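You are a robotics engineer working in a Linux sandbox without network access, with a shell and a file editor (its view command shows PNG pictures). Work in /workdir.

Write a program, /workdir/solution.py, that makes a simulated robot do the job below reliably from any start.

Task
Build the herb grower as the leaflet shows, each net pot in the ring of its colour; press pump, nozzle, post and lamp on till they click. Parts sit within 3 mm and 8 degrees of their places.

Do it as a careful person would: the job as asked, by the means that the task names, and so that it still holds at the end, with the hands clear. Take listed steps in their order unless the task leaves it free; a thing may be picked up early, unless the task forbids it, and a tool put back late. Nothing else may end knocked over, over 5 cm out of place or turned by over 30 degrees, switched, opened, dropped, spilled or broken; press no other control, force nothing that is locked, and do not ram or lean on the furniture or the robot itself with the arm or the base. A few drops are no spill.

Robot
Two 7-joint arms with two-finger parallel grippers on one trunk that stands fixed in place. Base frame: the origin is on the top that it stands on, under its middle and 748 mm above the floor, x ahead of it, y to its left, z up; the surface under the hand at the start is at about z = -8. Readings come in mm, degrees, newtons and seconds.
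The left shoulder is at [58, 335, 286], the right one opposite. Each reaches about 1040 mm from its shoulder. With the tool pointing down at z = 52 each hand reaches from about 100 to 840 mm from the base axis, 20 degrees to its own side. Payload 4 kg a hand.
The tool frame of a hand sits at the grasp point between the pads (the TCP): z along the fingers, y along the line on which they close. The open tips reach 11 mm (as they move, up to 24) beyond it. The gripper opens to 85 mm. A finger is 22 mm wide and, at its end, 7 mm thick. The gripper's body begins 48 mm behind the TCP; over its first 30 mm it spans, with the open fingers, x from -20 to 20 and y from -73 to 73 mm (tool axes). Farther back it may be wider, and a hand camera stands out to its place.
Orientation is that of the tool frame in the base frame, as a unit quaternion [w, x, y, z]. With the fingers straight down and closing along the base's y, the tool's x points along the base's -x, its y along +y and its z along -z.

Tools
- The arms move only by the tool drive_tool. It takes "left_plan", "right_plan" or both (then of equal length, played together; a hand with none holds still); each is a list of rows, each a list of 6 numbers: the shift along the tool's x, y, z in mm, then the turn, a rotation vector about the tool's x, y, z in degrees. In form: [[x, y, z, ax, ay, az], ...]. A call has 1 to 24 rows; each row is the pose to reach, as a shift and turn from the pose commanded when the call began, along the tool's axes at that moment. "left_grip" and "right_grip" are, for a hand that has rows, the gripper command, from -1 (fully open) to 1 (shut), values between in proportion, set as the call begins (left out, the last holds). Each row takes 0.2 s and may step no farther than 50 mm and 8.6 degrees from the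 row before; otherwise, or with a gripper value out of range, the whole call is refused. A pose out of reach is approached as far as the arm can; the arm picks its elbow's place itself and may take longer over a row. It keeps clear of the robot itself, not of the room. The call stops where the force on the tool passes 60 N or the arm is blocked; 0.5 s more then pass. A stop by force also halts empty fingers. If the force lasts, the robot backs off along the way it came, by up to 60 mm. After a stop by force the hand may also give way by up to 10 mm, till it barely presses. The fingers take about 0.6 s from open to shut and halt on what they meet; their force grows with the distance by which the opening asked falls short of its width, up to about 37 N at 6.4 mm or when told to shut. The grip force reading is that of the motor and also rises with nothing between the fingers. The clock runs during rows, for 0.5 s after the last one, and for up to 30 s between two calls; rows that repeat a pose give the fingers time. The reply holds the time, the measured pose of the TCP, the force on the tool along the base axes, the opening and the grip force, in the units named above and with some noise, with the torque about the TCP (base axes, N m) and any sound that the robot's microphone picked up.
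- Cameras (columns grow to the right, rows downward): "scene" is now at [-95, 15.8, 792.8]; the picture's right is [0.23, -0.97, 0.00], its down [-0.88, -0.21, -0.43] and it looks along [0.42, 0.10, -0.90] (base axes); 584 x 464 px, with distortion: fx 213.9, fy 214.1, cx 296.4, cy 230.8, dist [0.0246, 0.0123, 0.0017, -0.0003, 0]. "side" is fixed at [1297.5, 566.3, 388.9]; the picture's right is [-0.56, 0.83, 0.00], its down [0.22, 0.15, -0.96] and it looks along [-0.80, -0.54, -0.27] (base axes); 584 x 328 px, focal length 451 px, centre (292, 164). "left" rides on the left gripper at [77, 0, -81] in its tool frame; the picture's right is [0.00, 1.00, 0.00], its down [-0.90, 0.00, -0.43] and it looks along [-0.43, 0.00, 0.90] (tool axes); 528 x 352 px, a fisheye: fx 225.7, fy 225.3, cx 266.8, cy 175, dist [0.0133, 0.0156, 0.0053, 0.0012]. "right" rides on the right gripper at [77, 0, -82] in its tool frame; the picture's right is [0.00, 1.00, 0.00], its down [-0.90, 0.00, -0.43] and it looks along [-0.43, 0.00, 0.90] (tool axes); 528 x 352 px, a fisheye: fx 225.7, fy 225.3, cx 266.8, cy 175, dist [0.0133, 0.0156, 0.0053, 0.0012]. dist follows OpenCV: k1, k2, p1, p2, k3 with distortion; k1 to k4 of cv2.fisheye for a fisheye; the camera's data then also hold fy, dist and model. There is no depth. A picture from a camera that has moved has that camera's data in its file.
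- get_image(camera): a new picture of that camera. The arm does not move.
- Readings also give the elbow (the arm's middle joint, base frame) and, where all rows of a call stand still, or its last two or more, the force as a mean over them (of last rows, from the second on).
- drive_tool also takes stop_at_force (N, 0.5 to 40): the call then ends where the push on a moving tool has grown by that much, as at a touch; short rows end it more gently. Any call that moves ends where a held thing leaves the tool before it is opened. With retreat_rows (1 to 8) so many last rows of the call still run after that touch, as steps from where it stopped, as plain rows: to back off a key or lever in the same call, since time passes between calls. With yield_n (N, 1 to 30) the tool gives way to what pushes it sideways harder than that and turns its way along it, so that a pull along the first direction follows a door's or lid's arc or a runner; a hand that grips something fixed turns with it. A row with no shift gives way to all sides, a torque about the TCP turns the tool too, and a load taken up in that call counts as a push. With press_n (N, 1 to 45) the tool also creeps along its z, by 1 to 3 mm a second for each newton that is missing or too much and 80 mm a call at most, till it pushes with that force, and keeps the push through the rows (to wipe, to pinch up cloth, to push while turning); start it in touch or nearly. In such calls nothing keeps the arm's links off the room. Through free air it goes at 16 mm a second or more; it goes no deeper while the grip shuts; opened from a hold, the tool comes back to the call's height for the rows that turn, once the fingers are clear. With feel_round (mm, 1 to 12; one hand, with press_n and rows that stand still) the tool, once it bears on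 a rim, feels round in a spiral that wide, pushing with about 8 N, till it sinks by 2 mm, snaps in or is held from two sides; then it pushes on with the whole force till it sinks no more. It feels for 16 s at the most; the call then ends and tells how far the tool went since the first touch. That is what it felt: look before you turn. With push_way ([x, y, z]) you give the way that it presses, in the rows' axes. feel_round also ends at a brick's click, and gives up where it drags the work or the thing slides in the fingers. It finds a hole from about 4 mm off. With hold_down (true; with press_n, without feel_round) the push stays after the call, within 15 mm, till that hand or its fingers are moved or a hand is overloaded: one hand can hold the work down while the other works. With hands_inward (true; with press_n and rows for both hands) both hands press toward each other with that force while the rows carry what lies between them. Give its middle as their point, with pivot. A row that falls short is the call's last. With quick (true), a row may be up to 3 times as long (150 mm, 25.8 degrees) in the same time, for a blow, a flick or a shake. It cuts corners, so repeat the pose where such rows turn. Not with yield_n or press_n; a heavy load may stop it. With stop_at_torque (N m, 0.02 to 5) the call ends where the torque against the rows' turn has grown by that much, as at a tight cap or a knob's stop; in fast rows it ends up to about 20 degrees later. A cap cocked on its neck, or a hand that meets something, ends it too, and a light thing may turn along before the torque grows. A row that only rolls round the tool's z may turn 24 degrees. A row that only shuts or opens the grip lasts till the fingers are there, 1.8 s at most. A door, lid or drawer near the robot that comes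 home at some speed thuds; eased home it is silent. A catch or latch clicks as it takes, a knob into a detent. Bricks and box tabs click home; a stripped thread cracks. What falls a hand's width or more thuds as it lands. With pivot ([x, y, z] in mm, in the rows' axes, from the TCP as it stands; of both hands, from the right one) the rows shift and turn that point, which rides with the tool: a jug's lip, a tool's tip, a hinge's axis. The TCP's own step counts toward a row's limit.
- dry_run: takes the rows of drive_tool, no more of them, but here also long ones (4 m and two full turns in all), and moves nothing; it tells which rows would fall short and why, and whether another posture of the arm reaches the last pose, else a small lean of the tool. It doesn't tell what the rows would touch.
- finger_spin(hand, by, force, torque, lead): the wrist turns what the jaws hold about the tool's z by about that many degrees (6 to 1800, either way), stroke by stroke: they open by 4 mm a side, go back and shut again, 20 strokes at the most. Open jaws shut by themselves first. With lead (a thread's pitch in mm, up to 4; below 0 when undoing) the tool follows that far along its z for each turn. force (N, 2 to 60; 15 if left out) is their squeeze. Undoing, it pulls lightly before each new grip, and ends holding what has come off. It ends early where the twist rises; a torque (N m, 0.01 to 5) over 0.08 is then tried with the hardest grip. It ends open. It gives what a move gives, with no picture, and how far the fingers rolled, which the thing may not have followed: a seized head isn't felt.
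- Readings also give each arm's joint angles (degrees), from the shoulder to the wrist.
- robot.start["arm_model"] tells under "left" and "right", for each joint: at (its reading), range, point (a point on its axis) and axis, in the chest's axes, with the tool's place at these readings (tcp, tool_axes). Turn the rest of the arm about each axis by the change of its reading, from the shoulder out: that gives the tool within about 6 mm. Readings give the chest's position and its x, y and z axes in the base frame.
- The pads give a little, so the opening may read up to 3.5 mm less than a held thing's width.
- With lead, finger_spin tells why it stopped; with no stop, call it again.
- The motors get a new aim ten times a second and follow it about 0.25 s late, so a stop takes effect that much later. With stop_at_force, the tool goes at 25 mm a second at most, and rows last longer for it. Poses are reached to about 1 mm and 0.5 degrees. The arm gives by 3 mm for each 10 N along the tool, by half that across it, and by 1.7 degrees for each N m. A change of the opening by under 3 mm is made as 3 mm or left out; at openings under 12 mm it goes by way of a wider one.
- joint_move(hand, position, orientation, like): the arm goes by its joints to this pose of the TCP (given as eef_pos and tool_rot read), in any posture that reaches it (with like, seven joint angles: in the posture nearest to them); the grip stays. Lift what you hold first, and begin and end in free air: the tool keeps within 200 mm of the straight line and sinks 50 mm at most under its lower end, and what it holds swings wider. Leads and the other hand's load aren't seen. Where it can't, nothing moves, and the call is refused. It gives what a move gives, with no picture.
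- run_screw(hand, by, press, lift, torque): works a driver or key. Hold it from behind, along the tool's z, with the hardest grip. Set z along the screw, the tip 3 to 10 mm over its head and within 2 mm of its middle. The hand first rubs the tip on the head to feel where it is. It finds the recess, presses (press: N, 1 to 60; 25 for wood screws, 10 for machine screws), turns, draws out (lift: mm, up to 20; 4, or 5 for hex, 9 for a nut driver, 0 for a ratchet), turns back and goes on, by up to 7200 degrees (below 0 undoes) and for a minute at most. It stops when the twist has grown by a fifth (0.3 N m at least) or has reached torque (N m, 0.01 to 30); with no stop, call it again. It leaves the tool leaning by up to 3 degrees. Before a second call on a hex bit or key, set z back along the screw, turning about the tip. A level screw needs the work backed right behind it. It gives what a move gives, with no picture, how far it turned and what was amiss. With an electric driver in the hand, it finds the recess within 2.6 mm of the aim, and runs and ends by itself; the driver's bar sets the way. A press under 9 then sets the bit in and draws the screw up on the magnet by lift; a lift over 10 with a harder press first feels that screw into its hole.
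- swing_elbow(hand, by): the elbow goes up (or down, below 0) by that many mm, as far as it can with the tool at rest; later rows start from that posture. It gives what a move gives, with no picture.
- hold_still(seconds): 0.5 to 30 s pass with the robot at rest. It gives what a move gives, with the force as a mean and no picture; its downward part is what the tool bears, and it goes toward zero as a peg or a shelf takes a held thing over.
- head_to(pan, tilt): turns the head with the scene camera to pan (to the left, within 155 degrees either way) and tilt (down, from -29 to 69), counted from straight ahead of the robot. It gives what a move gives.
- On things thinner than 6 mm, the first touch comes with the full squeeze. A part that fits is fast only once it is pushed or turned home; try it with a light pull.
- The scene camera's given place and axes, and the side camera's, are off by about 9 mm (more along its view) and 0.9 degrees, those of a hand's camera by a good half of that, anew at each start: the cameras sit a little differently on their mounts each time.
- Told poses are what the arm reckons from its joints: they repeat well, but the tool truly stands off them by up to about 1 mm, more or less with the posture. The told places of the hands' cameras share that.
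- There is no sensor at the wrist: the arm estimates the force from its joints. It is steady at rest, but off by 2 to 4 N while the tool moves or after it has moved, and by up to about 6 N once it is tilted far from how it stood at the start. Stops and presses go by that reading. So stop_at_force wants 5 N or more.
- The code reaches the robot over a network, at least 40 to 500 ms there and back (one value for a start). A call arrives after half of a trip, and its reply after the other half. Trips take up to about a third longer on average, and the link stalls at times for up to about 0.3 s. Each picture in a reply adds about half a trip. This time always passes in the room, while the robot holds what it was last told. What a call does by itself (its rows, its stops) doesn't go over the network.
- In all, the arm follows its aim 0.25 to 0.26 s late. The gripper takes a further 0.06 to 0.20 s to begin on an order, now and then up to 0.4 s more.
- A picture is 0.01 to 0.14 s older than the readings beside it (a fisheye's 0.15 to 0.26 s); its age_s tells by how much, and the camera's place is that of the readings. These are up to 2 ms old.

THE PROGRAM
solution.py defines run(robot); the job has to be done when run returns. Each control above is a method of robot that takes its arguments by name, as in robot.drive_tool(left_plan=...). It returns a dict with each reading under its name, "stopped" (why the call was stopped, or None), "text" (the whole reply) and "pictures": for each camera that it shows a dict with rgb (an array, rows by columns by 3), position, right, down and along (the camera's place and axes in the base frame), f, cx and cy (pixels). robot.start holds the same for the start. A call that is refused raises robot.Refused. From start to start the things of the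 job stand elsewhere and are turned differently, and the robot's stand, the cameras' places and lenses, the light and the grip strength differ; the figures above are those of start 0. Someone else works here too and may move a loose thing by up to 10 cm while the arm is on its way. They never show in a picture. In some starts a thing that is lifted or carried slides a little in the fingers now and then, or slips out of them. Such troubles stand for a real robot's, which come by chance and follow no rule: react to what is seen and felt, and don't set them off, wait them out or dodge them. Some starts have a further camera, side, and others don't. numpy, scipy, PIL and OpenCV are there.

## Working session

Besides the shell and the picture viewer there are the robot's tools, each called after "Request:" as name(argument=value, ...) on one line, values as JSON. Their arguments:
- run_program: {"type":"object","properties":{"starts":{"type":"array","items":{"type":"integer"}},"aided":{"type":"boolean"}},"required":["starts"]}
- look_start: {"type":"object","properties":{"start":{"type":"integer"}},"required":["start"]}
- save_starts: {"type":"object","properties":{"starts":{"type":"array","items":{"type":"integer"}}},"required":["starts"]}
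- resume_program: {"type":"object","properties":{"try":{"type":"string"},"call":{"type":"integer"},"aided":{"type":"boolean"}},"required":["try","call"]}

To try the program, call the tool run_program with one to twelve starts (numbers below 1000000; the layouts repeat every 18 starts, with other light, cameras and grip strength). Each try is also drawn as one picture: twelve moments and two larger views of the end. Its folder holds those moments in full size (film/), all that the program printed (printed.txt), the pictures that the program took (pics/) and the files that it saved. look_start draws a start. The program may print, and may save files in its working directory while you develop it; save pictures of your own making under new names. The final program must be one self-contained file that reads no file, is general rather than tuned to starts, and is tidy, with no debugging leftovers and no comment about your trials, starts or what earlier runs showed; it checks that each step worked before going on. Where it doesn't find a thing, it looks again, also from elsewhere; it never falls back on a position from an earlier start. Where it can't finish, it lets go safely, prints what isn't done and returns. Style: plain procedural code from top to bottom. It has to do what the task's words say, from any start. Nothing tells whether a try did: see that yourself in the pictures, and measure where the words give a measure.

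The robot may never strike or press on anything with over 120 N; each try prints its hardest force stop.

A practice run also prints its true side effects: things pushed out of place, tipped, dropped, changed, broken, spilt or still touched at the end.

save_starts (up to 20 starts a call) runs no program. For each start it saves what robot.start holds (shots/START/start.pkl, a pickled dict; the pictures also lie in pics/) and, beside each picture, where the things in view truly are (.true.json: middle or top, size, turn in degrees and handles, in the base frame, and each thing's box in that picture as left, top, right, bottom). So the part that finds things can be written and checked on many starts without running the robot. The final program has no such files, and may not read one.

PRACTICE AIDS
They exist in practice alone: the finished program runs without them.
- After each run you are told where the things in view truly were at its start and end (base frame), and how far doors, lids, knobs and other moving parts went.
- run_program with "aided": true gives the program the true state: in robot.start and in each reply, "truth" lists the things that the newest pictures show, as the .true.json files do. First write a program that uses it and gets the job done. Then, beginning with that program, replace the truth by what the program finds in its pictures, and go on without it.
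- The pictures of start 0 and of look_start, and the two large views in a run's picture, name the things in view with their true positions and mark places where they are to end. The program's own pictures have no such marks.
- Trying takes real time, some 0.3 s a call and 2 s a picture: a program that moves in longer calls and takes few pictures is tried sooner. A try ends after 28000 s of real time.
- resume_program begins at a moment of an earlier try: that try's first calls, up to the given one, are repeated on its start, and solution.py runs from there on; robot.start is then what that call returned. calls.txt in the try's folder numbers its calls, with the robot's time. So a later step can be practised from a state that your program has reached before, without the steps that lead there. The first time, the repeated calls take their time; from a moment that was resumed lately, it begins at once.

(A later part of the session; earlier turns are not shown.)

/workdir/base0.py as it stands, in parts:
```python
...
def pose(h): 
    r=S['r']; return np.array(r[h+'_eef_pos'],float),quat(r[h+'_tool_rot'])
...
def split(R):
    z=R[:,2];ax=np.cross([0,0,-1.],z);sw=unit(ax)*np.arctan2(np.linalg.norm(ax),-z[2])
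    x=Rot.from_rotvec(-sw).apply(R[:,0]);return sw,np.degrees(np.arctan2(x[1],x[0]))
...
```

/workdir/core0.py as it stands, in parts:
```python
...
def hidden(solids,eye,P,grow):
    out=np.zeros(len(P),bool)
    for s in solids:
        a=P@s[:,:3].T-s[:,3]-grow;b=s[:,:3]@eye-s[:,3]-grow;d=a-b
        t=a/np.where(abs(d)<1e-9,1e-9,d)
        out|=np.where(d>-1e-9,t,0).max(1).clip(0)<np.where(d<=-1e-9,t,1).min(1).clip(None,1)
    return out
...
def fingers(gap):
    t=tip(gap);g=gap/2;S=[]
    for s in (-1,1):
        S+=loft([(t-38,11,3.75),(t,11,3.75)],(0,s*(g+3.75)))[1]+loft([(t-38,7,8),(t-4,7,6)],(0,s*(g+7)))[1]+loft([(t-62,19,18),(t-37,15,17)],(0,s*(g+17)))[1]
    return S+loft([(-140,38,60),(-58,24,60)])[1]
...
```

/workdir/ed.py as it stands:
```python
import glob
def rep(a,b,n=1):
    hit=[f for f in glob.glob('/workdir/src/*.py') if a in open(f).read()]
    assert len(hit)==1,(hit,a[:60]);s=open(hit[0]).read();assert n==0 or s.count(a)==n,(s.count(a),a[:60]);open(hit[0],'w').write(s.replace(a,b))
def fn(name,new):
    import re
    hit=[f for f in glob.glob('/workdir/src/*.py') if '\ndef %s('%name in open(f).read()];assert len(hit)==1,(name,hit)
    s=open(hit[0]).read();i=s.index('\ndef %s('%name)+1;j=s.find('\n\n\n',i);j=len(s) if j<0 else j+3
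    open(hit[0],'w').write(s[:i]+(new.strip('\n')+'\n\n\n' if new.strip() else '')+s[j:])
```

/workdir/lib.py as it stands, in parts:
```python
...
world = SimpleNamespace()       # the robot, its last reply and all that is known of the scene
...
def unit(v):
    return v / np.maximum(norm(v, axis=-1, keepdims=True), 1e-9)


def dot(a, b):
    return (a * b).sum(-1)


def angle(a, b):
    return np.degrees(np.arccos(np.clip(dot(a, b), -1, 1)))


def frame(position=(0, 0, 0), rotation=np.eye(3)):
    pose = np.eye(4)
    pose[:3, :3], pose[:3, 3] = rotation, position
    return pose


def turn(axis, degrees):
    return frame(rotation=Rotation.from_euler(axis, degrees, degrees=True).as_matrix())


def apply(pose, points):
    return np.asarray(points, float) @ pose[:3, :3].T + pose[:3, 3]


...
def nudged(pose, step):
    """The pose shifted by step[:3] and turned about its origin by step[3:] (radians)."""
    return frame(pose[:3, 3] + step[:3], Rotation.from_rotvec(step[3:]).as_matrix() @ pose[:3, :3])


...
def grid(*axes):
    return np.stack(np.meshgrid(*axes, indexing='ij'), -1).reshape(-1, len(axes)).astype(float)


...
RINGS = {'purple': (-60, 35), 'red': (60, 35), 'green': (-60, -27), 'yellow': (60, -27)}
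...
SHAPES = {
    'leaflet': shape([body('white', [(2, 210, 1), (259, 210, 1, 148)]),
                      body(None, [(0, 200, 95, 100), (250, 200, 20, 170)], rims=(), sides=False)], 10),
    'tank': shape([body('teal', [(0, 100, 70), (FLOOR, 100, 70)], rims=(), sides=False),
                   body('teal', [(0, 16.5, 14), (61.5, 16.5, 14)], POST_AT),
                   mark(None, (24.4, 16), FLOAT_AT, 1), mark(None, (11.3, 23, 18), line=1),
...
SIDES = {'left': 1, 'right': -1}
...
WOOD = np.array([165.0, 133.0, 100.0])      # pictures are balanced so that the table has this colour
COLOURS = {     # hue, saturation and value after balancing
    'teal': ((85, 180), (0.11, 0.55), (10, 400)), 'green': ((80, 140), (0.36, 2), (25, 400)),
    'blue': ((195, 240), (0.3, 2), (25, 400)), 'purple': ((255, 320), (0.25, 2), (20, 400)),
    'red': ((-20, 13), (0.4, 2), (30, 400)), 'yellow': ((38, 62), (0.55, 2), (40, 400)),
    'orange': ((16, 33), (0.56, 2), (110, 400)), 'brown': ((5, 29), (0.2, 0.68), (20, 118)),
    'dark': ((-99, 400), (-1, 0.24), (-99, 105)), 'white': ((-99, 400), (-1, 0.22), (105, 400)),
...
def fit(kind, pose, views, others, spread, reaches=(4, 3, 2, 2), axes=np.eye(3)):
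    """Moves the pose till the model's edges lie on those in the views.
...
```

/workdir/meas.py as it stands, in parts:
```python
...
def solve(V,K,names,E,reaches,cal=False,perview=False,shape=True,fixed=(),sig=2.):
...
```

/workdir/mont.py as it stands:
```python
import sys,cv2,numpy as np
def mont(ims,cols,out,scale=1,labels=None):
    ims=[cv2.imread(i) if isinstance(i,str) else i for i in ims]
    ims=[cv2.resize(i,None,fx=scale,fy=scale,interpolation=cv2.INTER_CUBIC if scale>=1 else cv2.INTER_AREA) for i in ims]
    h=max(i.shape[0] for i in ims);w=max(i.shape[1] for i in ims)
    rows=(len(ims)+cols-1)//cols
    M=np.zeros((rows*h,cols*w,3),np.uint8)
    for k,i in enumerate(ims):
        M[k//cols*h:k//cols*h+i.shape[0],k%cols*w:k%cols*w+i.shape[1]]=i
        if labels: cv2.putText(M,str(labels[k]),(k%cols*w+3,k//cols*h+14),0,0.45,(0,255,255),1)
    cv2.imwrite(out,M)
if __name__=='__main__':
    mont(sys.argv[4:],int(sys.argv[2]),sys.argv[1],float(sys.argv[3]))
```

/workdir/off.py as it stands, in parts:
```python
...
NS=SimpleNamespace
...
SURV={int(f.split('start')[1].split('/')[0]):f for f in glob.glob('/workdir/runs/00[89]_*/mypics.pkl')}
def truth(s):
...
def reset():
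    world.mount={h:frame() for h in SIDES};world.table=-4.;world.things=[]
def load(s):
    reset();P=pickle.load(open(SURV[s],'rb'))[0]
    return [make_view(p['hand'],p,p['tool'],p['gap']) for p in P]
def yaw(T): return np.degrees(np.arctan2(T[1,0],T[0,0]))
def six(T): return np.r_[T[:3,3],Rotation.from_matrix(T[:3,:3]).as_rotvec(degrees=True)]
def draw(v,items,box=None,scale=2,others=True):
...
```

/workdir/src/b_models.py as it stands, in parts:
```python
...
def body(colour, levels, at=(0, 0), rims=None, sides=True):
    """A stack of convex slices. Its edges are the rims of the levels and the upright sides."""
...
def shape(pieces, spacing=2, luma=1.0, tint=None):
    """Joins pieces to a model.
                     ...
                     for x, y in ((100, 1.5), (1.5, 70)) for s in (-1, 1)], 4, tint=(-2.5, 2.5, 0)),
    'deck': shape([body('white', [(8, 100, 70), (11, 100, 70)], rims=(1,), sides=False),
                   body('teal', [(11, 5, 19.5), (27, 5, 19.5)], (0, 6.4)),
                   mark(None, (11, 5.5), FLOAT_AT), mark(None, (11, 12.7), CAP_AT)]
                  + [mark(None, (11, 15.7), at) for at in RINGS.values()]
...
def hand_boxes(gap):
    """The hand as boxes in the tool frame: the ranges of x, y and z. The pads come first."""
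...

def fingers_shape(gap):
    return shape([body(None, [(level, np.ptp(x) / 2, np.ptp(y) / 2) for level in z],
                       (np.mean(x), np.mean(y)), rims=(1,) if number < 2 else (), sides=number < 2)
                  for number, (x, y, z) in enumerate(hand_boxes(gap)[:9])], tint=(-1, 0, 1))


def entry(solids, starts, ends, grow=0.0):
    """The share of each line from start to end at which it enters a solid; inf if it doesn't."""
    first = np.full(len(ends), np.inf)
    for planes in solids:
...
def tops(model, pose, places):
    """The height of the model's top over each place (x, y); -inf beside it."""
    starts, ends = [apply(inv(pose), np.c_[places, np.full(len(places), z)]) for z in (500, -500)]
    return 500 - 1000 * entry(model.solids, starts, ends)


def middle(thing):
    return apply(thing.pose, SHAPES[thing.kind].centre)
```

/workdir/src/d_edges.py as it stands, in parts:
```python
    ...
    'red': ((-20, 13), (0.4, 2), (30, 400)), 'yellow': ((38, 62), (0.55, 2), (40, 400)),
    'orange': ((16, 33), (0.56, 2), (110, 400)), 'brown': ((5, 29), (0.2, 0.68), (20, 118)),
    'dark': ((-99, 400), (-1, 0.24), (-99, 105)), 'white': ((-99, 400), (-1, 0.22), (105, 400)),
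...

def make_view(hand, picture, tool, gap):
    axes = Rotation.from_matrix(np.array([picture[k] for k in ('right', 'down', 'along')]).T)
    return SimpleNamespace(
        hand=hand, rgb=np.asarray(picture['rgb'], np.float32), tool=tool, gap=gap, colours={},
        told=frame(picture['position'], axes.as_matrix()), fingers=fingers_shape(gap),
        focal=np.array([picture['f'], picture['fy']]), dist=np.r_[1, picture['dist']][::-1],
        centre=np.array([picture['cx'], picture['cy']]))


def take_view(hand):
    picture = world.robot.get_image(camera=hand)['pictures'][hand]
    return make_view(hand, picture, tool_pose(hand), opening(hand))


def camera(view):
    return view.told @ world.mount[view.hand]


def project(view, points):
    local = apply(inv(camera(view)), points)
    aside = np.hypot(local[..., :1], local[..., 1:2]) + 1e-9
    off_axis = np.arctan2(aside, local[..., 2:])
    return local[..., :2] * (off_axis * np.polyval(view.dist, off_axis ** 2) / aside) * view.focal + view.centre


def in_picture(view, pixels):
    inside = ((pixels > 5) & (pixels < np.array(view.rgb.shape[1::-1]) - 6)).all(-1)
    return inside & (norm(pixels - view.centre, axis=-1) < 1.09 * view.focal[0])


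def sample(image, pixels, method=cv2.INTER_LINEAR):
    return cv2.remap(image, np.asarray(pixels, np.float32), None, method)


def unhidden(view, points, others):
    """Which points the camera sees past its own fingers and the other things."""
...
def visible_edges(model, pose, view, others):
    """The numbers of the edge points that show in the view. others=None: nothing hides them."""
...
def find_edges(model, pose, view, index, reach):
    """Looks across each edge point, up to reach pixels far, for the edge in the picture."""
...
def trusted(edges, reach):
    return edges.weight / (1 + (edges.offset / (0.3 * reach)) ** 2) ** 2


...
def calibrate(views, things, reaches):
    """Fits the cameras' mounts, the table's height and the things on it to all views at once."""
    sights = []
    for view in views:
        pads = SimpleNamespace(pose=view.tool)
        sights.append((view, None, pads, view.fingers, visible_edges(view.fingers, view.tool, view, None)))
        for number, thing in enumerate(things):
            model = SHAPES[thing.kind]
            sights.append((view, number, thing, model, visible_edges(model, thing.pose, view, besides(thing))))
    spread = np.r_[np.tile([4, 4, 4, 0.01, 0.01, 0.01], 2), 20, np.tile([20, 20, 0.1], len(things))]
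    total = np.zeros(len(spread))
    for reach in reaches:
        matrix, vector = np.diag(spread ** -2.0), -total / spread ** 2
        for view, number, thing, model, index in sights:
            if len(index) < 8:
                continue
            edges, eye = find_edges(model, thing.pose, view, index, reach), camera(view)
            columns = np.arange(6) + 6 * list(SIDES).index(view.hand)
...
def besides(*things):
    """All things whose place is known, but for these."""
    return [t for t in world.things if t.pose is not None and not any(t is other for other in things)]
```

View /workdir/v/a.png

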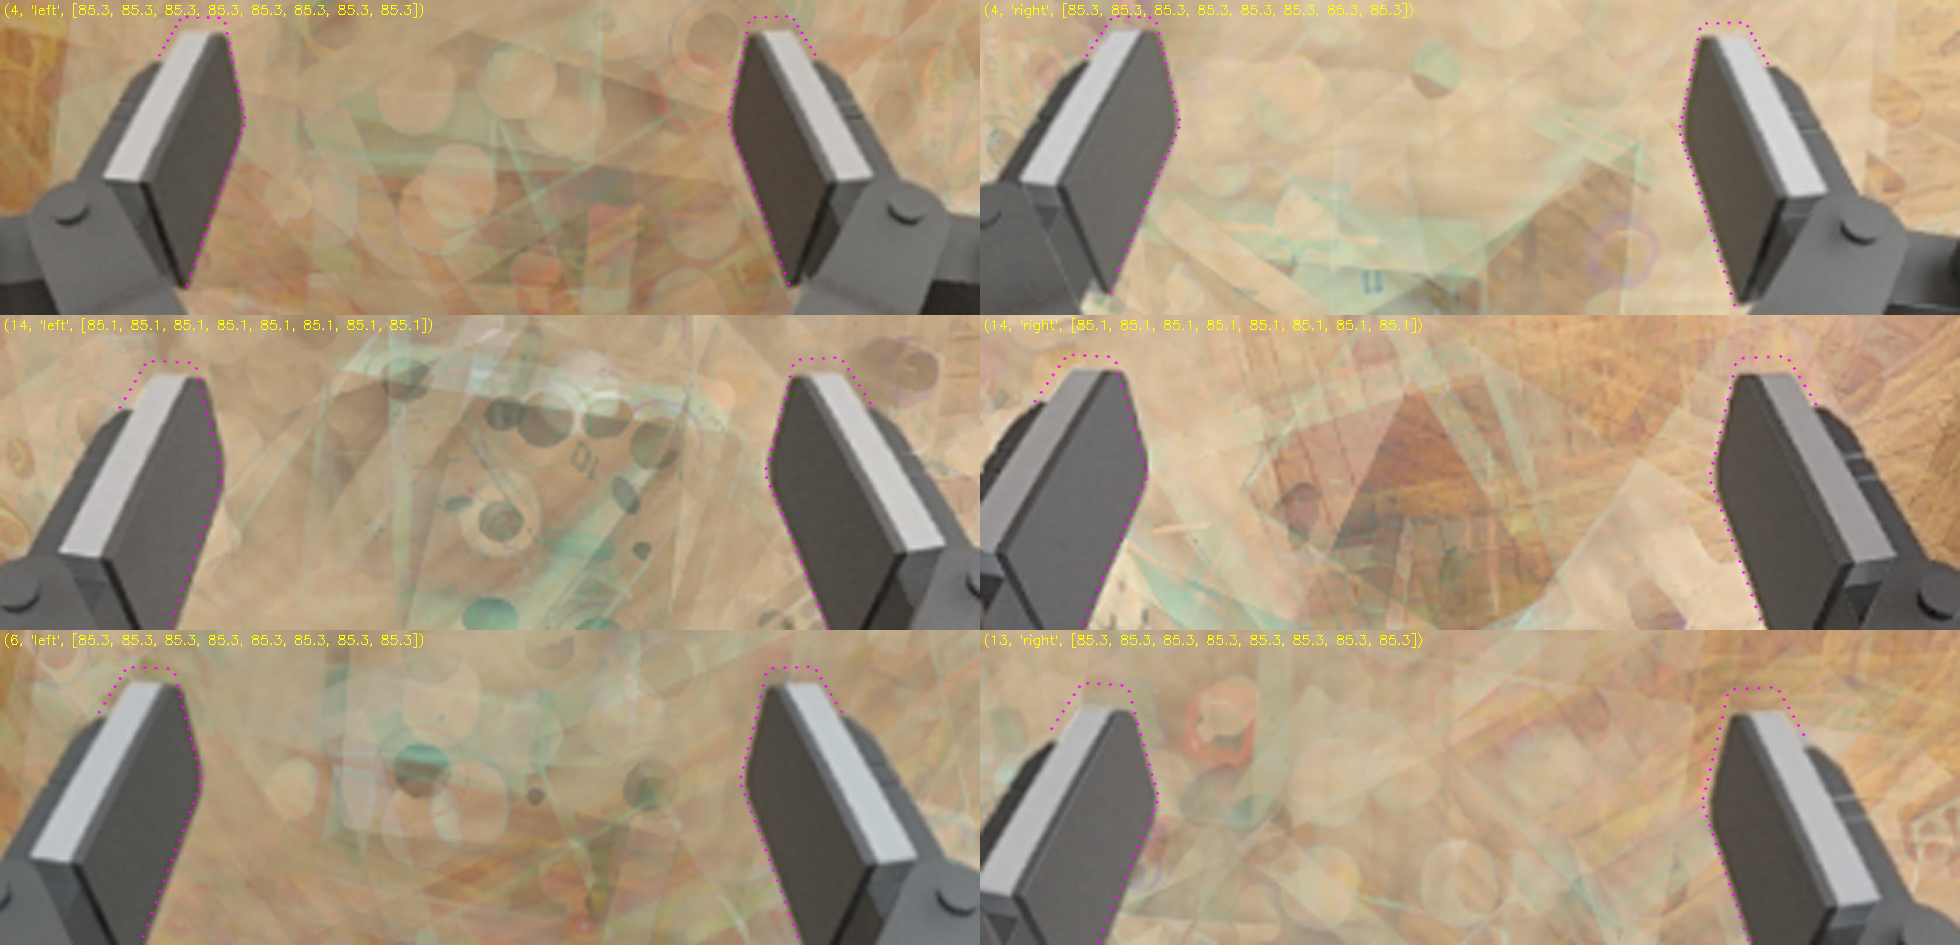

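```bash
cd /workdir && python - <<'E'
from ed import *
rep("np.tile([4, 4, 4, 0.01, 0.01, 0.01], 2)","np.tile([4, 4, 7, 0.01, 0.01, 0.01], 2)")
E
cat > t3.py <<'E'
from off import *
R=pickle.load(open('data/cal.pkl','rb'));A=[];out={}
for s in sorted(SURV):
    V=load(s);world.mount,world.table,world.things=R[s];tz=truth(s)[0].pose[2,3]
    for v in V:v.fingers.left=v.fingers.left*0;v.centre=v.centre-.5
    calibrate(V,world.things,[4,4,3,3,2,2,2,2,2,2]);print('%.1f'%(world.table-tz),end=' ')
    out[s]=(dict(world.mount),world.table,world.things)
    for h in SIDES:
        Vh=[v for v in V if v.hand==h];v=Vh[0];rgb=np.median([v.rgb for v in Vh],0)
        G=grid(np.arange(20,-35,-.1),np.arange(-20,20,.1))
        A.append([sample(rgb,project(v,apply(v.tool,np.c_[G[:,1],np.full(len(G),sg*v.gap/2),G[:,0]])).reshape(550,400,2)) for sg in(-1,1)])
pickle.dump(out,open('data/cal2.pkl','wb'))
M=np.mean(A,0);ims=[]
for m in M:
    im=(m[...,::-1]**.7*255**.3).astype(np.uint8).copy()
    for x in(-11,0,11):cv2.line(im,(200+x*10,0),(200+x*10,550),(255,0,255),1)
    for z in(11,0,-27):cv2.line(im,(0,200-z*10),(400,200-z*10),(255,0,255),1)
    ims.append(im)
mont(ims,2,'v/a.png')
A=np.array(A);C=A[...,0]-A[...,2]
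for nm,X in(('chroma',C),('grey',A.sum(-1))):
    p=ndimage.gaussian_filter1d(X[:,:,:,130:250].mean(3),4,axis=2,order=1);z=20-.1*(p[...,40:160].argmin(2)+40)
    p=ndimage.gaussian_filter1d(X[:,:,150:350].mean(2),4,axis=2,order=1);x=-20+.1*(p[...,30:160].argmin(2)+30)
    print(nm,'tip',z.mean(0),z.std(0),'far',x.mean(0),x.std(0))
E
python t3.py
```

```text
-2.2 -1.3 0.0 -0.2 -2.0 -0.0 0.7 1.0 0.7 -1.5 1.4 1.9 -2.8 0.2 0.6 0.2 chroma tip [11.74  9.68] [1.12 1.46] far [-12.05  -9.92] [1.05 0.89]
grey tip [11.65  9.76] [1.04 1.45] far [-12.08 -10.01] [1.03 0.94]
```

View /workdir/v/a.png

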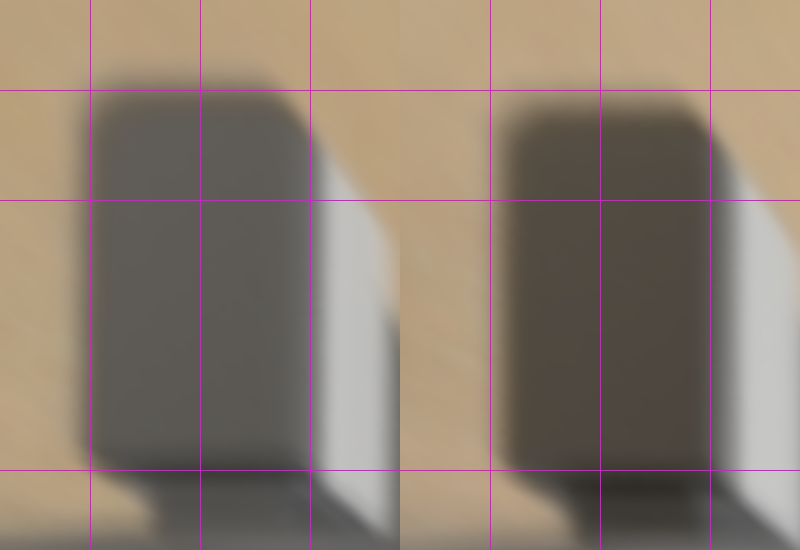

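```bash
cd /workdir && cat > t4.py <<'E'
from off import *
R=pickle.load(open('data/cal2.pkl','rb'))
def ba(V,things,reaches,opts):
    S=[(vi,n,t,visible_edges(SHAPES[t.kind],t.pose,v,besides(t))) for vi,v in enumerate(V) for n,t in enumerate(things)]
    tot={}
    for reach in reaches:
        cols={};rows=[];res=[]
        for vi,n,t,i in S:
            if len(i)<8:continue
            v=V[vi];e=find_edges(SHAPES[t.kind],t.pose,v,i,reach);C=camera(v);Jc=-np.c_[e.gain@C[:3,:3],np.cross(e.points-C[:3,3],e.gain)@C[:3,:3]]
            J={('E',v.hand,a):Jc[:,a] for a in range(6)};J.update({('T',n,0):e.gain[:,0],('T',n,1):e.gain[:,1],('z',):e.gain[:,2]})
            if t.kind in('tank','deck','filter'):J['T',n,2]=np.cross(e.points-t.pose[:3,3],e.gain)[:,2]
            uv=project(v,e.points);al=unit(project(v,e.points+.1*SHAPES[t.kind].tangents[i]@t.pose[:3,:3].T)-uv);ac=al[:,::-1]*(1,-1)
            if 'f' in opts:J['f',v.hand]=dot(uv-v.centre,ac)
            if 'c' in opts:J['c',v.hand,0]=ac[:,0];J['c',v.hand,1]=ac[:,1]
            if 'k' in opts:J['k',v.hand]=dot(uv-v.centre,ac)*(norm(uv-v.centre,axis=1)/226)**2
            if 'v' in opts:J.update({('V',vi,a):Jc[:,a] for a in range(6)})
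            w=trusted(e,reach);rows.append(([cols.setdefault(k,len(cols)) for k in J],np.array(list(J.values())).T,e.offset,w))
            if t.kind=='deck':res+=list(abs(e.offset[e.weight>.5]))
        A=np.zeros((len(cols),)*2);b=np.zeros(len(cols))
        for c,J,r,w in rows:A[np.ix_(c,c)]+=J.T@(J*w[:,None]);b[c]+=J.T@(r*w)
        for k,c in cols.items():
            p=.01 if k[0]!='V' else 1/(.4 if k[2]<3 else .0012)**2;A[c,c]+=p;b[c]-=p*tot.get(k,0)
        x=np.linalg.solve(A,b);X={k:x[c] for k,c in cols.items()};g=lambda *k:X.get(k,0)
        for k in X:tot[k]=tot.get(k,0)+X[k]
        for h in SIDES:world.mount[h]=world.mount[h]@nudged(frame(),np.array([g('E',h,a) for a in range(6)]))
        world.table+=g('z')
        for n,t in enumerate(things):t.pose=nudged(t.pose,np.array([g('T',n,0),g('T',n,1),g('z'),0,0,g('T',n,2)]))
        for vi,v in enumerate(V):
            v.focal=v.focal*(1+g('f',v.hand));v.centre=v.centre+[g('c',v.hand,0),g('c',v.hand,1)];v.dist[3]+=g('k',v.hand);v.told=v.told@nudged(frame(),np.array([g('V',vi,a) for a in range(6)],float))
    return tot,np.mean(np.minimum(res,1))
for s in sorted(SURV):
    V=load(s);world.mount,world.table,world.things=R[s];tz=truth(s)[0].pose[2,3];o='%2d f %.1f %.1f cx %.1f |'%(s,V[0].focal[0],V[8].focal[0],V[0].centre[0])
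    for opts in('','f','fc','fcv'):
        t,r=ba(V,world.things,[2]*5,opts);o+=' %5.1f %.2f'%(world.table-tz,r)
        if opts=='f':o+=' f%% %5.2f %5.2f'%tuple(100*t['f',h] for h in SIDES)
        if opts=='fc':o+=' c %4.1f %4.1f %4.1f %4.1f'%tuple(t['c',h,a] for h in SIDES for a in(0,1))
        o+=' |'
    print(o)
E
python t4.py
```

```text
 1 f 225.7 225.7 cx 266.8 |  -2.2 0.35 |  -2.2 0.33 f% -0.03  0.19 |  -2.2 0.33 c  0.3 -0.1 -1.0 -0.3 |  -4.6 0.32 |
 2 f 225.7 225.7 cx 266.8 |  -1.4 0.36 |  -1.4 0.35 f%  0.26  0.05 |  -1.5 0.34 c  0.8 -0.1  0.3  0.5 |  -3.8 0.34 |
 3 f 225.7 225.7 cx 266.8 |  -0.2 0.33 |  -0.2 0.33 f% -0.07  0.05 |  -0.0 0.33 c  0.9 -0.1 -0.7 -0.0 |  -2.5 0.32 |
 4 f 225.7 225.7 cx 266.8 |  -0.3 0.29 |  -0.2 0.29 f%  0.07  0.13 |  -0.2 0.28 c  2.1 -0.1 -0.9  0.6 |  -2.7 0.26 |
 5 f 225.7 225.7 cx 266.8 |  -2.1 0.39 |  -1.9 0.38 f%  0.21  0.27 |  -1.8 0.37 c  0.6 -0.4 -0.1 -0.0 |  -4.0 0.35 |
 6 f 225.7 225.7 cx 266.8 |  -0.3 0.40 |  -0.1 0.37 f% -0.01  0.11 |   0.1 0.37 c  1.8  0.5 -0.5 -0.1 |  -2.8 0.31 |
 7 f 225.7 225.7 cx 266.8 |   0.9 0.34 |   0.9 0.33 f%  0.20  0.25 |   0.9 0.33 c  0.3 -0.3 -0.3 -0.4 |  -1.5 0.33 |
 8 f 225.7 225.7 cx 266.8 |   0.9 0.33 |   0.7 0.31 f%  0.65 -0.23 |   0.6 0.31 c  0.5  0.0 -0.7  1.0 |  -3.0 0.30 |
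10 f 225.7 225.7 cx 266.8 |   0.5 0.35 |   0.6 0.34 f%  0.27  0.28 |   0.6 0.33 c -0.5  0.2 -0.3  0.0 |  -2.2 0.31 |
11 f 225.7 225.7 cx 266.8 |  -0.6 0.42 |   0.9 0.31 f% -0.08  0.19 |   1.1 0.30 c  0.4  0.4  0.4  0.5 |  -1.6 0.29 |
12 f 225.7 225.7 cx 266.8 |   1.3 0.37 |   1.3 0.36 f%  0.25  0.04 |   1.3 0.36 c  0.9  0.3 -0.5  0.7 |  -1.6 0.35 |
13 f 225.7 225.7 cx 266.8 |   1.8 0.31 |   1.8 0.31 f%  0.64  0.27 |   1.6 0.30 c  0.1  0.6 -0.5  0.9 |  -1.4 0.25 |
14 f 225.7 225.7 cx 266.8 |  -2.7 0.32 |  -2.7 0.30 f% -0.09 -0.20 |  -2.6 0.31 c  1.0  0.2 -2.2 -0.4 |  -5.3 0.27 |
15 f 225.7 225.7 cx 266.8 |  -0.1 0.41 |   0.1 0.39 f% -0.00  0.12 |   0.3 0.39 c  1.1  0.4 -0.8  0.1 |  -1.8 0.36 |
16 f 225.7 225.7 cx 266.8 |   0.7 0.33 |   0.7 0.31 f%  0.10  0.19 |   0.7 0.31 c  1.5  0.4 -1.3  0.8 |  -2.3 0.29 |
17 f 225.7 225.7 cx 266.8 |   0.3 0.37 |   0.4 0.35 f% -0.17  0.39 |   0.3 0.34 c  0.0  0.5  1.2  0.6 |  -2.3 0.29 |
```

```bash
cd /workdir && python - <<'E'
from ed import *
fn('fingers_shape','''
def fingers_shape(gap):
    """What the hand's own camera sees of it. Only the pads' far edges and tips serve as edges."""
    model = shape([body(None, [(level, np.ptp(x) / 2, np.ptp(y) / 2) for level in z],
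                        (np.mean(x), np.mean(y)), rims=(1,) if number < 2 else (), sides=number < 2)
                   for number, (x, y, z) in enumerate(hand_boxes(gap)[:9])], tint=(-1, 0, 1))
    model.left[model.points[:, 0] > 5] = 0
    return model
''')
fn('make_view','''
def make_view(hand, picture, tool, gap):
    axes = Rotation.from_matrix(np.array([picture[k] for k in ('right', 'down', 'along')]).T)
    view = SimpleNamespace(
        hand=hand, rgb=np.asarray(picture['rgb'], np.float32), tool=tool, gap=gap, colours={},
        told=frame(picture['position'], axes.as_matrix()), fingers=fingers_shape(gap),
        focal=np.array([picture['f'], picture['fy']]), dist=np.r_[1, picture['dist']][::-1],
        centre=np.array([picture['cx'], picture['cy']]) - 0.5, light=WOOD[1])
    pixels = project(view, grid(range(100, 620, 15), range(-500, 500, 15), [world.table]))
    rgb = sample(view.rgb, pixels[None])
    hue, saturation, value = cv2.cvtColor(rgb, cv2.COLOR_RGB2HSV)[0].T
    wood = in_picture(view, pixels) & (abs(hue - 32) < 16) & (abs(saturation - 0.37) < 0.2) & (value > 60)
    if wood.sum() > 30:
        table = np.median(rgb[0, wood], axis=0)
        view.light = table[1]
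        world.casts[hand].append(table / table[1])
    return view
''')
rep('''def camera(view):''','''def balanced(view):
    """The picture as hue, saturation and value, free of the camera's cast and exposure."""
    cast = np.median(world.casts[view.hand] or [WOOD / WOOD[1]], axis=0)
    rgb = cv2.GaussianBlur(view.rgb, (0, 0), 0.7) * np.float32(WOOD / cast / view.light)
    hsv = cv2.cvtColor(rgb, cv2.COLOR_RGB2HSV)
    hsv[..., 0] = (hsv[..., 0] + 30) % 360 - 30
    return hsv


def colour_map(view, colour):
    """How well each pixel fits the colour, from 0 to 255."""
    if not view.colours:
        channels = cv2.split(balanced(view))
        for name, ranges in COLOURS.items():
            fits = [np.minimum(c - low, high - c) / soft
                    for c, (low, high), soft in zip(channels, ranges, (6, 0.1, 30))]
            view.colours[name] = np.uint8(255 * (np.min(fits, axis=0) + 0.5).clip(0, 1))
    return view.colours[colour]


def camera(view):''')
E
sed -i "s/world.things=\[\]$/world.things=[];world.casts={h:[] for h in SIDES}/" off.py
cat > t5.py <<'E'
from off import *
R=pickle.load(open('data/cal2.pkl','rb'));S={}
for s in sorted(SURV):
    V=load(s);world.mount,world.table,world.things=R[s]
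    print(s,[(np.median(c,0)[[0,2]],np.std(c,0)[[0,2]]) for c in world.casts.values()].__repr__().replace('array',''),np.percentile([v.light for v in V],[0,100]))
    for v in V:
        hsv=balanced(v)
        for t in world.things:
            m=SHAPES[t.kind];eye=apply(inv(t.pose),camera(v)[:3,3])
            for c,sk in m.skins.items():
                P=sk[dot(unit(eye-sk[:,0]),sk[:,1])>.5,0]
                if not len(P):continue
                P=apply(t.pose,P[np.isinf(entry(m.solids,eye,P,-.1))]);P=P[unhidden(v,P,besides(t))]
                if len(P):S.setdefault((t.kind,c),[]).append(np.median(sample(hsv,project(v,P)[None],cv2.INTER_NEAREST)[0],0))
for k,a in S.items():
    q=np.percentile(a,[3,15,50,85,97],axis=0);print(k,q[:,0].round(),q[:,1],q[:,2].round())
E
python t5.py
```

```text
1 [(([1.21, 0.74], dtype=float32), ([0.02, 0.02], dtype=float32)), (([1.21, 0.71], dtype=float32), ([0.01, 0.01], dtype=float32))] [ 93.71 165.22]
2 [(([1.28, 0.68], dtype=float32), ([0.02, 0.02], dtype=float32)), (([1.18, 0.74], dtype=float32), ([0.02, 0.01], dtype=float32))] [123.66 159.36]
3 [(([1.18, 0.74], dtype=float32), ([0.01, 0.02], dtype=float32)), (([1.2 , 0.73], dtype=float32), ([0.01, 0.01], dtype=float32))] [119.67 183.81]
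4 [(([1.23, 0.7 ], dtype=float32), ([0.02, 0.01], dtype=float32)), (([1.17, 0.74], dtype=float32), ([0.01, 0.01], dtype=float32))] [120.48 174.85]
5 [(([1.21, 0.74], dtype=float32), ([0.01, 0.01], dtype=float32)), (([1.16, 0.74], dtype=float32), ([0.01, 0.01], dtype=float32))] [120.12 170.03]
6 [(([1.17, 0.74], dtype=float32), ([0.02, 0.01], dtype=float32)), (([1.18, 0.74], dtype=float32), ([0.01, 0.01], dtype=float32))] [118.5  157.94]
7 [(([1.22, 0.71], dtype=float32), ([0.01, 0.01], dtype=float32)), (([1.19, 0.74], dtype=float32), ([0.01, 0.01], dtype=float32))] [113.87 177.37]
8 [(([1.21, 0.72], dtype=float32), ([0.01, 0.  ], dtype=float32)), (([1.17, 0.74], dtype=float32), ([0.01, 0.  ], dtype=float32))] [111.75 160.78]
10 [(([1.14, 0.73], dtype=float32), ([0.01, 0.01], dtype=float32)), (([1.19, 0.74], dtype=float32), ([0.  , 0.01], dtype=float32))] [121.49 191.69]
11 [(([1.16, 0.74], dtype=float32), ([0.01, 0.01], dtype=float32)), (([1.18, 0.72], dtype=float32), ([0.01, 0.01], dtype=float32))] [ 97.22 155.29]
12 [(([1.22, 0.72], dtype=float32), ([0.01, 0.01], dtype=float32)), (([1.17, 0.74], dtype=float32), ([0.01, 0.01], dtype=float32))] [119.95 174.69]
13 [(([1.19, 0.73], dtype=float32), ([0.01, 0.01], dtype=float32)), (([1.18, 0.75], dtype=float32), ([0.01, 0.01], dtype=float32))] [126.03 185.28]
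14 [(([1.2 , 0.76], dtype=float32), ([0.02, 0.02], dtype=float32)), (([1.2 , 0.77], dtype=float32), ([0.01, 0.01], dtype=float32))] [112.25 188.79]
15 [(([1.23, 0.69], dtype=float32), ([0.02, 0.01], dtype=float32)), (([1.14, 0.73], dtype=float32), ([0.01, 0.01], dtype=float32))] [ 85.19 169.81]
16 [(([1.23, 0.73], dtype=float32), ([0.02, 0.02], dtype=float32)), (([1.32, 0.73], dtype=float32), ([0.01, 0.01], dtype=float32))] [124.37 183.23]
17 [(([1.22, 0.7 ], dtype=float32), ([0.02, 0.01], dtype=float32)), (([1.25, 0.69], dtype=float32), ([0.02, 0.01], dtype=float32))] [ 92.44 136.27]
('tank', 'teal') [105. 121. 134. 140. 144.] [0.16 0.18 0.2  0.22 0.24] [ 84.  97. 113. 128. 142.]
('filter', 'blue') [216. 217. 217. 218. 219.] [0.49 0.53 0.55 0.57 0.59] [153. 168. 200. 223. 235.]
('green pot', 'green') [102. 105. 109. 112. 114.] [0.43 0.47 0.5  0.53 0.57] [ 71.  82. 106. 129. 138.]
('pellet', 'brown') [19. 19. 20. 22. 25.] [0.3  0.32 0.34 0.36 0.47] [ 58.  90. 100. 112. 119.]
('dome', 'white') [ 53.  87. 154. 179. 189.] [0.02 0.03 0.04 0.05 0.07] [153. 165. 185. 203. 217.]
('yellow pot', 'yellow') [40. 41. 43. 44. 44.] [0.7  0.76 0.82 0.86 0.89] [101. 113. 141. 169. 188.]
('purple pot', 'purple') [276. 279. 282. 286. 295.] [0.37 0.41 0.46 0.49 0.52] [ 57.  67.  90. 118. 154.]
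('red pot', 'red') [4. 5. 5. 6. 7.] [0.61 0.68 0.71 0.75 0.77] [100. 110. 134. 172. 187.]
('float', 'white') [20. 24. 28. 33. 36.] [0.05 0.06 0.08 0.1  0.13] [158. 169. 195. 214. 232.]
('float', 'red') [ 0.  4.  8. 11. 15.] [0.33 0.44 0.58 0.64 0.66] [140. 165. 194. 213. 232.]
('deck', 'white') [25. 30. 33. 37. 46.] [0.07 0.09 0.12 0.16 0.29] [129. 164. 189. 206. 225.]
('deck', 'teal') [108. 123. 133. 139. 141.] [0.09 0.14 0.19 0.22 0.23] [113. 130. 140. 150. 163.]
```

```bash
cd /workdir && python - <<'E'
from ed import *
rep("'brown': ((5, 29), (0.2, 0.68), (20, 118))","'brown': ((10, 25.5), (0.2, 0.6), (20, 140))")
rep("""    'deck': shape([body('white', [(8, 100, 70), (11, 100, 70)], rims=(1,), sides=False),
""","""    'deck': shape([body('white', [(8, 100, 70), (11, 100, 70)], rims=(1,), sides=False),
                   body(None, [(0, 96, 66), (8, 96, 66)], rims=(), sides=False),
""")
E
cat > src/e_find.py <<'E'
# ---------------------------------------------------------------- finding the parts

CELL = 3
MAP_X, MAP_Y = np.arange(0, 1044, CELL), np.arange(-660, 756, CELL)
ROUND = ('nozzle', 'cap', 'float', 'pellet', 'dome', 'pot')
RESTS = {       # the ways in which a part can rest other than upright, as turns about its own axes
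    'pump': [('x', 90), ('y', 90), ('x', 133)], 'post': [('x', 90), ('y', 90)],
    'filter': [('y', 90), ('x', 90)], 'nozzle': [('y', 72), ('y', 180)],
    'cap': [('y', 90), ('y', 180)], 'float': [('y', 92)], 'pellet': [('y', 88), ('y', 180)],
    'dome': [('y', 90), ('y', 180)], 'pot': [('y', 74), ('y', 180)]}
ON_TABLE = np.array([8, 8, 0.3, 0, 0, 15])
SEEN = 0.3      # the least match at which a thing counts as seen


def family(kind):
    return kind.split()[-1]


def rests(kind):
    return [frame()] + [turn(*way) for way in RESTS.get(family(kind), [])]


def resting(kind, attitude, place, floor):
    """The pose of a part that is turned so, with its middle over place, standing on floor."""
    model = SHAPES[kind]
    x, y = np.asarray(place) - apply(attitude, model.centre)[:2]
    return frame((x, y, floor - apply(attitude, model.corners)[:, 2].min())) @ attitude


def match(kind, pose, views, others):
    """How well edges and colours in the views bear out the pose, from 0 to 1; None if hidden."""
    model = SHAPES[kind]
    edge_marks, colour_marks, whole = [], {colour: [] for colour in model.skins}, 0
    for view in views:
        index = visible_edges(model, pose, view, None)
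        whole = max(whole, len(index))
        index = index[unhidden(view, apply(pose, model.points[index]), others)]
        if len(index) < 5:
            continue
        edges = find_edges(model, pose, view, index, 2)
        slack = np.hypot(0.7, 0.5 * norm(edges.gain, axis=1))
        edge_marks += list(edges.weight * np.exp(-0.5 * (edges.offset / slack) ** 2))
        eye = apply(inv(pose), camera(view)[:3, 3])
        for colour, skin in model.skins.items():
            points = skin[dot(unit(eye - skin[:, 0]), skin[:, 1]) > 0.4, 0]
            points = apply(pose, points[np.isinf(entry(model.solids, eye, points, -0.1))])
            points = points[unhidden(view, points, others)]
            if len(points):
                colour_marks[colour] += list(sample(colour_map(view, colour), project(view, points)[None])[0])
    if len(edge_marks) < max(8, 0.2 * whole):
        return None
    colours = [np.mean(marks) / 255 for marks in colour_marks.values() if marks] or [0.5]
    return float(np.mean(edge_marks) * min(1, np.mean(colours) / 0.6))


def overhead(views, height):
    """For each colour a map of how well the views agree on it at this height."""
    others, size = besides(), (len(MAP_X), len(MAP_Y))
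    points = grid(MAP_X[::4] + 1.5 * CELL, MAP_Y[::4] + 1.5 * CELL, [height])
    sums, weights = {colour: np.zeros(size, np.float32) for colour in COLOURS}, 0.05
    for view in views:
        weight = unhidden(view, points, others) * (400 / norm(points - camera(view)[:3, 3], axis=1)) ** 3
        coarse = np.float32(np.c_[project(view, points), weight]).reshape(size[0] // 4, -1, 3)
        fine = cv2.resize(coarse, size[::-1])
        pixels, weight = fine[..., :2].copy(), fine[..., 2].copy()
        weights = weights + weight
        for colour in sums:
            sums[colour] += weight * sample(colour_map(view, colour), pixels)
    return {colour: total / weights / 255 for colour, total in sums.items()}


def guesses(kind, attitude, floor, views, maps, count):
    """Poses at which the part's footprint fills a patch of its colour."""
    model = SHAPES[kind]
    half = int(model.radius / CELL) + 5
    steps = CELL * np.arange(-half, half + 1)
    top = tops(model, resting(kind, attitude, (0, 0), 0), grid(steps, steps)).reshape(len(steps), -1)
    inside = np.isfinite(top)
    rim = ndimage.binary_dilation(inside, iterations=4) & ~inside
    stencil = np.float32(inside / inside.sum() - rim / rim.sum())
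    height = 6 * round((floor + min(0.65 * np.median(top[inside]), 28)) / 6)
    if height not in maps:
        maps[height] = overhead(views, height)
    layer = maps[height][next(iter(model.skins))]
    spins = family(kind) in ROUND and abs(attitude[2, 2]) > 0.99
    yaws = np.arange(0, 360, 360 if spins else 15 if model.radius < 50 else 5)
    scores = np.array([np.float16(cv2.filter2D(layer, -1, ndimage.rotate(stencil, yaw, reshape=False, order=1),
                                               borderType=cv2.BORDER_CONSTANT)) for yaw in yaws])
    best, poses = np.float32(scores.view(np.int16).max(0).view(np.float16)), []
    for _ in range(count):
        i, j = np.unravel_index(best.argmax(), best.shape)
        if best[i, j] < 0.15:
            break
        by_yaw = np.float32(scores[:, i, j])
        for yaw in yaws[((yaws - yaws[by_yaw.argmax()]) % 45 == 0) & (by_yaw > 0.8 * best[i, j])]:
            poses.append(resting(kind, turn('z', yaw) @ attitude, (MAP_X[i], MAP_Y[j]), floor))
        cv2.circle(best, (int(j), int(i)), int(0.7 * model.radius / CELL), 0, -1)
    return poses


def nearest_views(views, point, count):
    showing = [view for view in views if unhidden(view, point[None], [])[0]] or views
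    return sorted(showing, key=lambda view: norm(camera(view)[:3, 3] - point))[:count]


def find(kinds, views):
    """Looks in the views for those things of these kinds whose place is not known."""
    maps = {}
    for kind in kinds:
        missing = [thing for thing in world.things if thing.kind == kind and thing.pose is None]
        model, candidates = SHAPES[kind], []
        for number, attitude in enumerate(rests(kind) if missing else []):
            for pose in guesses(kind, attitude, world.table, views, maps, len(missing) + 2):
                near = nearest_views(views, apply(pose, model.centre), 6)
                pose = fit(kind, pose, near, besides(), ON_TABLE, (8, 6, 4) if model.radius > 50 else (4, 3))
                pose = fit(kind, pose, near, besides(), ON_TABLE, (3, 2, 2))
                candidates.append((match(kind, pose, near, besides()) or 0, pose, near, number))
        world.candidates[kind] = sorted(candidates, key=lambda candidate: -candidate[0])
        for _, pose, near, _ in sorted(candidates, key=lambda candidate: -candidate[0]):
            if missing and not overlaps(kind, pose) and (match(kind, pose, near, besides()) or 0) > 0.1:
                missing.pop().pose = pose


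def overlaps(kind, pose):
    centre = apply(pose, SHAPES[kind].centre)
    return any(norm(middle(other) - centre) < 20 for other in besides() if SHAPES[other.kind].radius < 50)


E
cat > t6.py <<'E'
from off import *
import multiprocessing as mp
KINDS=['tank','deck','lamp','leaflet','post','pump','filter','nozzle','cap','float']+[c+' pot' for c in RINGS]+['pellet']*4+['dome']*4
def job(s):
    V=load(s);t0=time.time();world.things=[NS(kind=k,pose=None,placed=False) for k in KINDS];world.candidates={}
    calibrate(V,[],[16,12,8,5,3])
    find(KINDS[:3],V);calibrate(V,besides(),[6,4,3,2]);t1=time.time()
    find(['leaflet'],V);find(list(dict.fromkeys(KINDS))[4:],V)
    calibrate(V,[t for t in besides() if t.kind!='leaflet'],[3,2,2])
    tr=truth(s);err=[(min([norm((t.pose-o.pose)[:2,3]) for o in besides() if o.kind==t.kind]+[999]),t.kind) for t in tr]
    o='%d %.0f+%.0fs z%.1f err %.1f %s:'%(s,t1-t0,time.time()-t1,world.table-tr[0].pose[2,3],*max(err))
    for k,C in world.candidates.items():
        T=[t for t in besides() if t.kind==k];c=SHAPES[k].centre
        same=lambda p:[t for t in T if norm(apply(p,c)-middle(t))<6 and angle(p[:3,2],t.pose[:3,2])<20 and (SHAPES[k].radius<50 or angle(p[:3,0],t.pose[:3,0])<20)]
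        good=[max([x[0] for x in C if any(u is t for u in same(x[1]))]+[0]) for t in T];bad=[x for x in C if not same(x[1])]
        o+=' %s %.0f/%.0f'%(k[:3],100*min(good+[9]),100*bad[0][0] if bad else 0)
    return o,s,(dict(world.mount),world.table,world.things)
if __name__=='__main__':
    R={}
    for o,s,r in mp.Pool(2).imap(job,[int(a) for a in sys.argv[1:]] or sorted(SURV)):print(o);R[s]=r
    pickle.dump(R,open('data/found.pkl','wb'))
E
python t6.py
```

```text
1 5+22s z3.0 err 15.9 dome: tan 55/5 dec 81/39 lam 66/23 lea 38/26 pos 70/51 pum 67/53 fil 72/66 noz 69/43 cap 67/48 flo 70/38 pur 66/47 red 65/45 gre 61/40 yel 66/47 pel 53/62 dom 43/43
2 5+24s z-0.8 err 1.4 yellow pot: tan 50/4 dec 59/43 lam 65/38 lea 41/22 pos 67/46 pum 52/39 fil 78/73 noz 72/30 cap 80/40 flo 72/39 pur 60/36 red 63/51 gre 73/39 yel 65/49 pel 72/47 dom 64/53
3 4+24s z0.2 err 1.8 yellow pot: tan 30/14 dec 50/36 lam 48/19 lea 38/32 pos 68/40 pum 48/29 fil 75/70 noz 73/41 cap 79/38 flo 68/23 pur 71/51 red 71/51 gre 66/37 yel 62/34 pel 69/48 dom 65/50
4 4+25s z-2.9 err 1.4 dome: tan 58/21 dec 81/48 lam 65/27 lea 46/30 pos 76/53 pum 50/33 fil 80/77 noz 75/33 cap 82/50 flo 75/29 pur 73/41 red 76/54 gre 68/42 yel 70/40 pel 59/56 dom 76/64
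5 5+25s z-1.4 err 1.9 pellet: tan 55/3 dec 75/43 lam 56/24 lea 30/26 pos 63/44 pum 64/32 fil 70/67 noz 75/34 cap 74/38 flo 66/19 pur 69/43 red 62/46 gre 59/30 yel 60/43 pel 50/50 dom 64/49
6 5+25s z-1.8 err 1.4 green pot: tan 39/4 dec 79/45 lam 66/22 lea 43/25 pos 79/74 pum 46/30 fil 79/76 noz 73/44 cap 75/38 flo 72/28 pur 65/38 red 64/48 gre 62/41 yel 64/35 pel 76/45 dom 66/63
7 5+26s z0.6 err 2.0 deck: tan 37/6 dec 66/45 lam 58/24 lea 25/21 pos 69/46 pum 51/48 fil 74/70 noz 71/33 cap 75/40 flo 72/45 pur 63/48 red 70/50 gre 68/42 yel 66/42 pel 68/48 dom 60/50
8 5+24s z-1.4 err 1.9 filter: tan 28/4 dec 58/42 lam 57/17 lea 52/32 pos 71/44 pum 69/53 fil 75/72 noz 75/43 cap 78/41 flo 74/25 pur 71/44 red 72/49 gre 72/45 yel 72/38 pel 62/51 dom 70/64
10 5+24s z3.9 err 76.1 dome: tan 29/4 dec 53/37 lam 45/20 lea 24/21 pos 68/49 pum 57/57 fil 71/60 noz 69/36 cap 68/43 flo 69/49 pur 64/41 red 64/48 gre 64/41 yel 66/47 pel 59/55 dom 48/47
11 5+25s z-2.6 err 91.0 dome: tan 26/6 dec 34/29 lam 24/10 lea 59/24 pos 43/39 pum 34/28 fil 37/33 noz 45/31 cap 39/27 flo 45/32 pur 60/47 red 46/31 gre 40/32 yel 45/32 pel 35/44 dom 36/42
12 4+22s z3.9 err 2.2 deck: tan 57/5 dec 67/50 lam 62/18 lea 37/28 pos 70/43 pum 61/51 fil 78/68 noz 70/34 cap 77/59 flo 68/43 pur 70/42 red 72/50 gre 74/40 yel 69/45 pel 64/57 dom 54/44
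13 4+24s z-1.2 err 515.2 float: tan 28/7 dec 74/43 lam 56/26 lea 39/34 pos 77/58 pum 63/51 fil 79/71 noz 72/52 cap 74/44 flo 76/76 pur 68/48 red 68/46 gre 72/42 yel 66/40 pel 69/46 dom 69/64
14 4+22s z2.5 err 14.4 dome: tan 43/3 dec 64/43 lam 55/22 lea 32/31 pos 69/47 pum 61/49 fil 65/52 noz 63/42 cap 75/63 flo 71/42 pur 76/47 red 70/50 gre 67/43 yel 71/46 pel 66/63 dom 39/47
15 4+26s z-2.5 err 1.4 yellow pot: tan 40/3 dec 54/33 lam 45/18 lea 21/20 pos 65/44 pum 61/47 fil 70/66 noz 66/25 cap 75/38 flo 65/22 pur 60/51 red 63/47 gre 62/33 yel 59/46 pel 59/43 dom 65/52
16 5+26s z-2.7 err 1.4 green pot: tan 40/3 dec 85/50 lam 72/28 lea 26/23 pos 43/43 pum 59/33 fil 83/79 noz 73/45 cap 83/46 flo 71/30 pur 68/40 red 71/51 gre 73/46 yel 69/40 pel 62/44 dom 70/62
17 5+27s z0.4 err 2.5 dome: tan 26/14 dec 69/44 lam 55/30 lea 39/37 pos 65/38 pum 61/52 fil 70/68 noz 63/30 cap 62/37 flo 70/25 pur 66/41 red 62/46 gre 66/41 yel 64/46 pel 67/48 dom 57/49
```

```bash
cd /workdir && cat > t2.py <<'E'
from off import *
R=pickle.load(open('data/found.pkl','rb'));R2=pickle.load(open('data/cal2.pkl','rb'));ims=[]
for s in R:
    print(s,*[six(inv(R2[s][0][h])@R[s][0][h]).round(1) for h in SIDES])
for s,i in [(11,13),(11,6),(10,13),(17,7)]:
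    V=load(s);world.mount,world.table,world.things=R[s]
    ims.append(draw(V[i],besides()+[(V[i].fingers,V[i].tool)],None,1.9))
mont(ims,2,'v/a.png')
E
python t2.py
```

```text
1 [-0.8 -0.4 -0.5 -0.1  0.1 -0. ] [-0.4 -0.9 -0.8 -0.1  0.   0. ]
2 [-0.1  0.2 -0.3  0.   0.  -0. ] [-0.7  0.4 -1.   0.   0.1  0. ]
3 [-0.2 -0.3  0.1 -0.1  0.  -0. ] [-0.4 -0.1  0.2 -0.   0.  -0. ]
4 [-0.2 -0.6  0.4 -0.1  0.   0. ] [ 0.  -0.   0.2 -0.  -0.   0. ]
5 [-0.6 -0.5 -0.5 -0.1  0.1 -0. ] [-0.  -0.2 -0.7 -0.  -0.   0. ]
6 [-0.6 -1.   0.7 -0.1  0.1 -0. ] [ 0.  -0.5  0.7 -0.1 -0.   0. ]
7 [ 0.2  0.2  0.7  0.  -0.   0. ] [-0.2  0.1  0.2 -0.   0.   0. ]
8 [-0.5 -0.5  0.8 -0.1  0.1  0. ] [-0.3 -0.3  0.6 -0.   0.   0. ]
10 [-0.4  0.3  0.5  0.   0.   0. ] [-0.6 -0.1  0.6 -0.   0.1 -0. ]
11 [-5.8  0.3 -3.8 -0.1  0.1  0. ] [-0.2 -0.  -0.3  0.   0.   0.1]
12 [-0.3 -0.1  0.6 -0.   0.   0. ] [-0.6  0.2 -0.1  0.   0.1 -0. ]
13 [-0.5 -0.4  0.5 -0.   0.1  0. ] [ 0.3 -0.4  0.4 -0.1 -0.1 -0. ]
14 [-1.  -0.2 -1.1 -0.   0.1  0. ] [-0.6 -0.6 -1.3 -0.1  0.1  0. ]
15 [-0.2  0.1  0.5  0.   0.   0. ] [-0.  -0.   0.6  0.  -0.  -0. ]
16 [-0.3 -0.8  0.8 -0.1  0.   0. ] [ 0.  -0.2  0.5 -0.  -0.   0. ]
17 [-0.3 -0.4  0.1 -0.   0.1 -0. ] [-0.3  0.9 -0.2  0.1  0.   0.1]
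```

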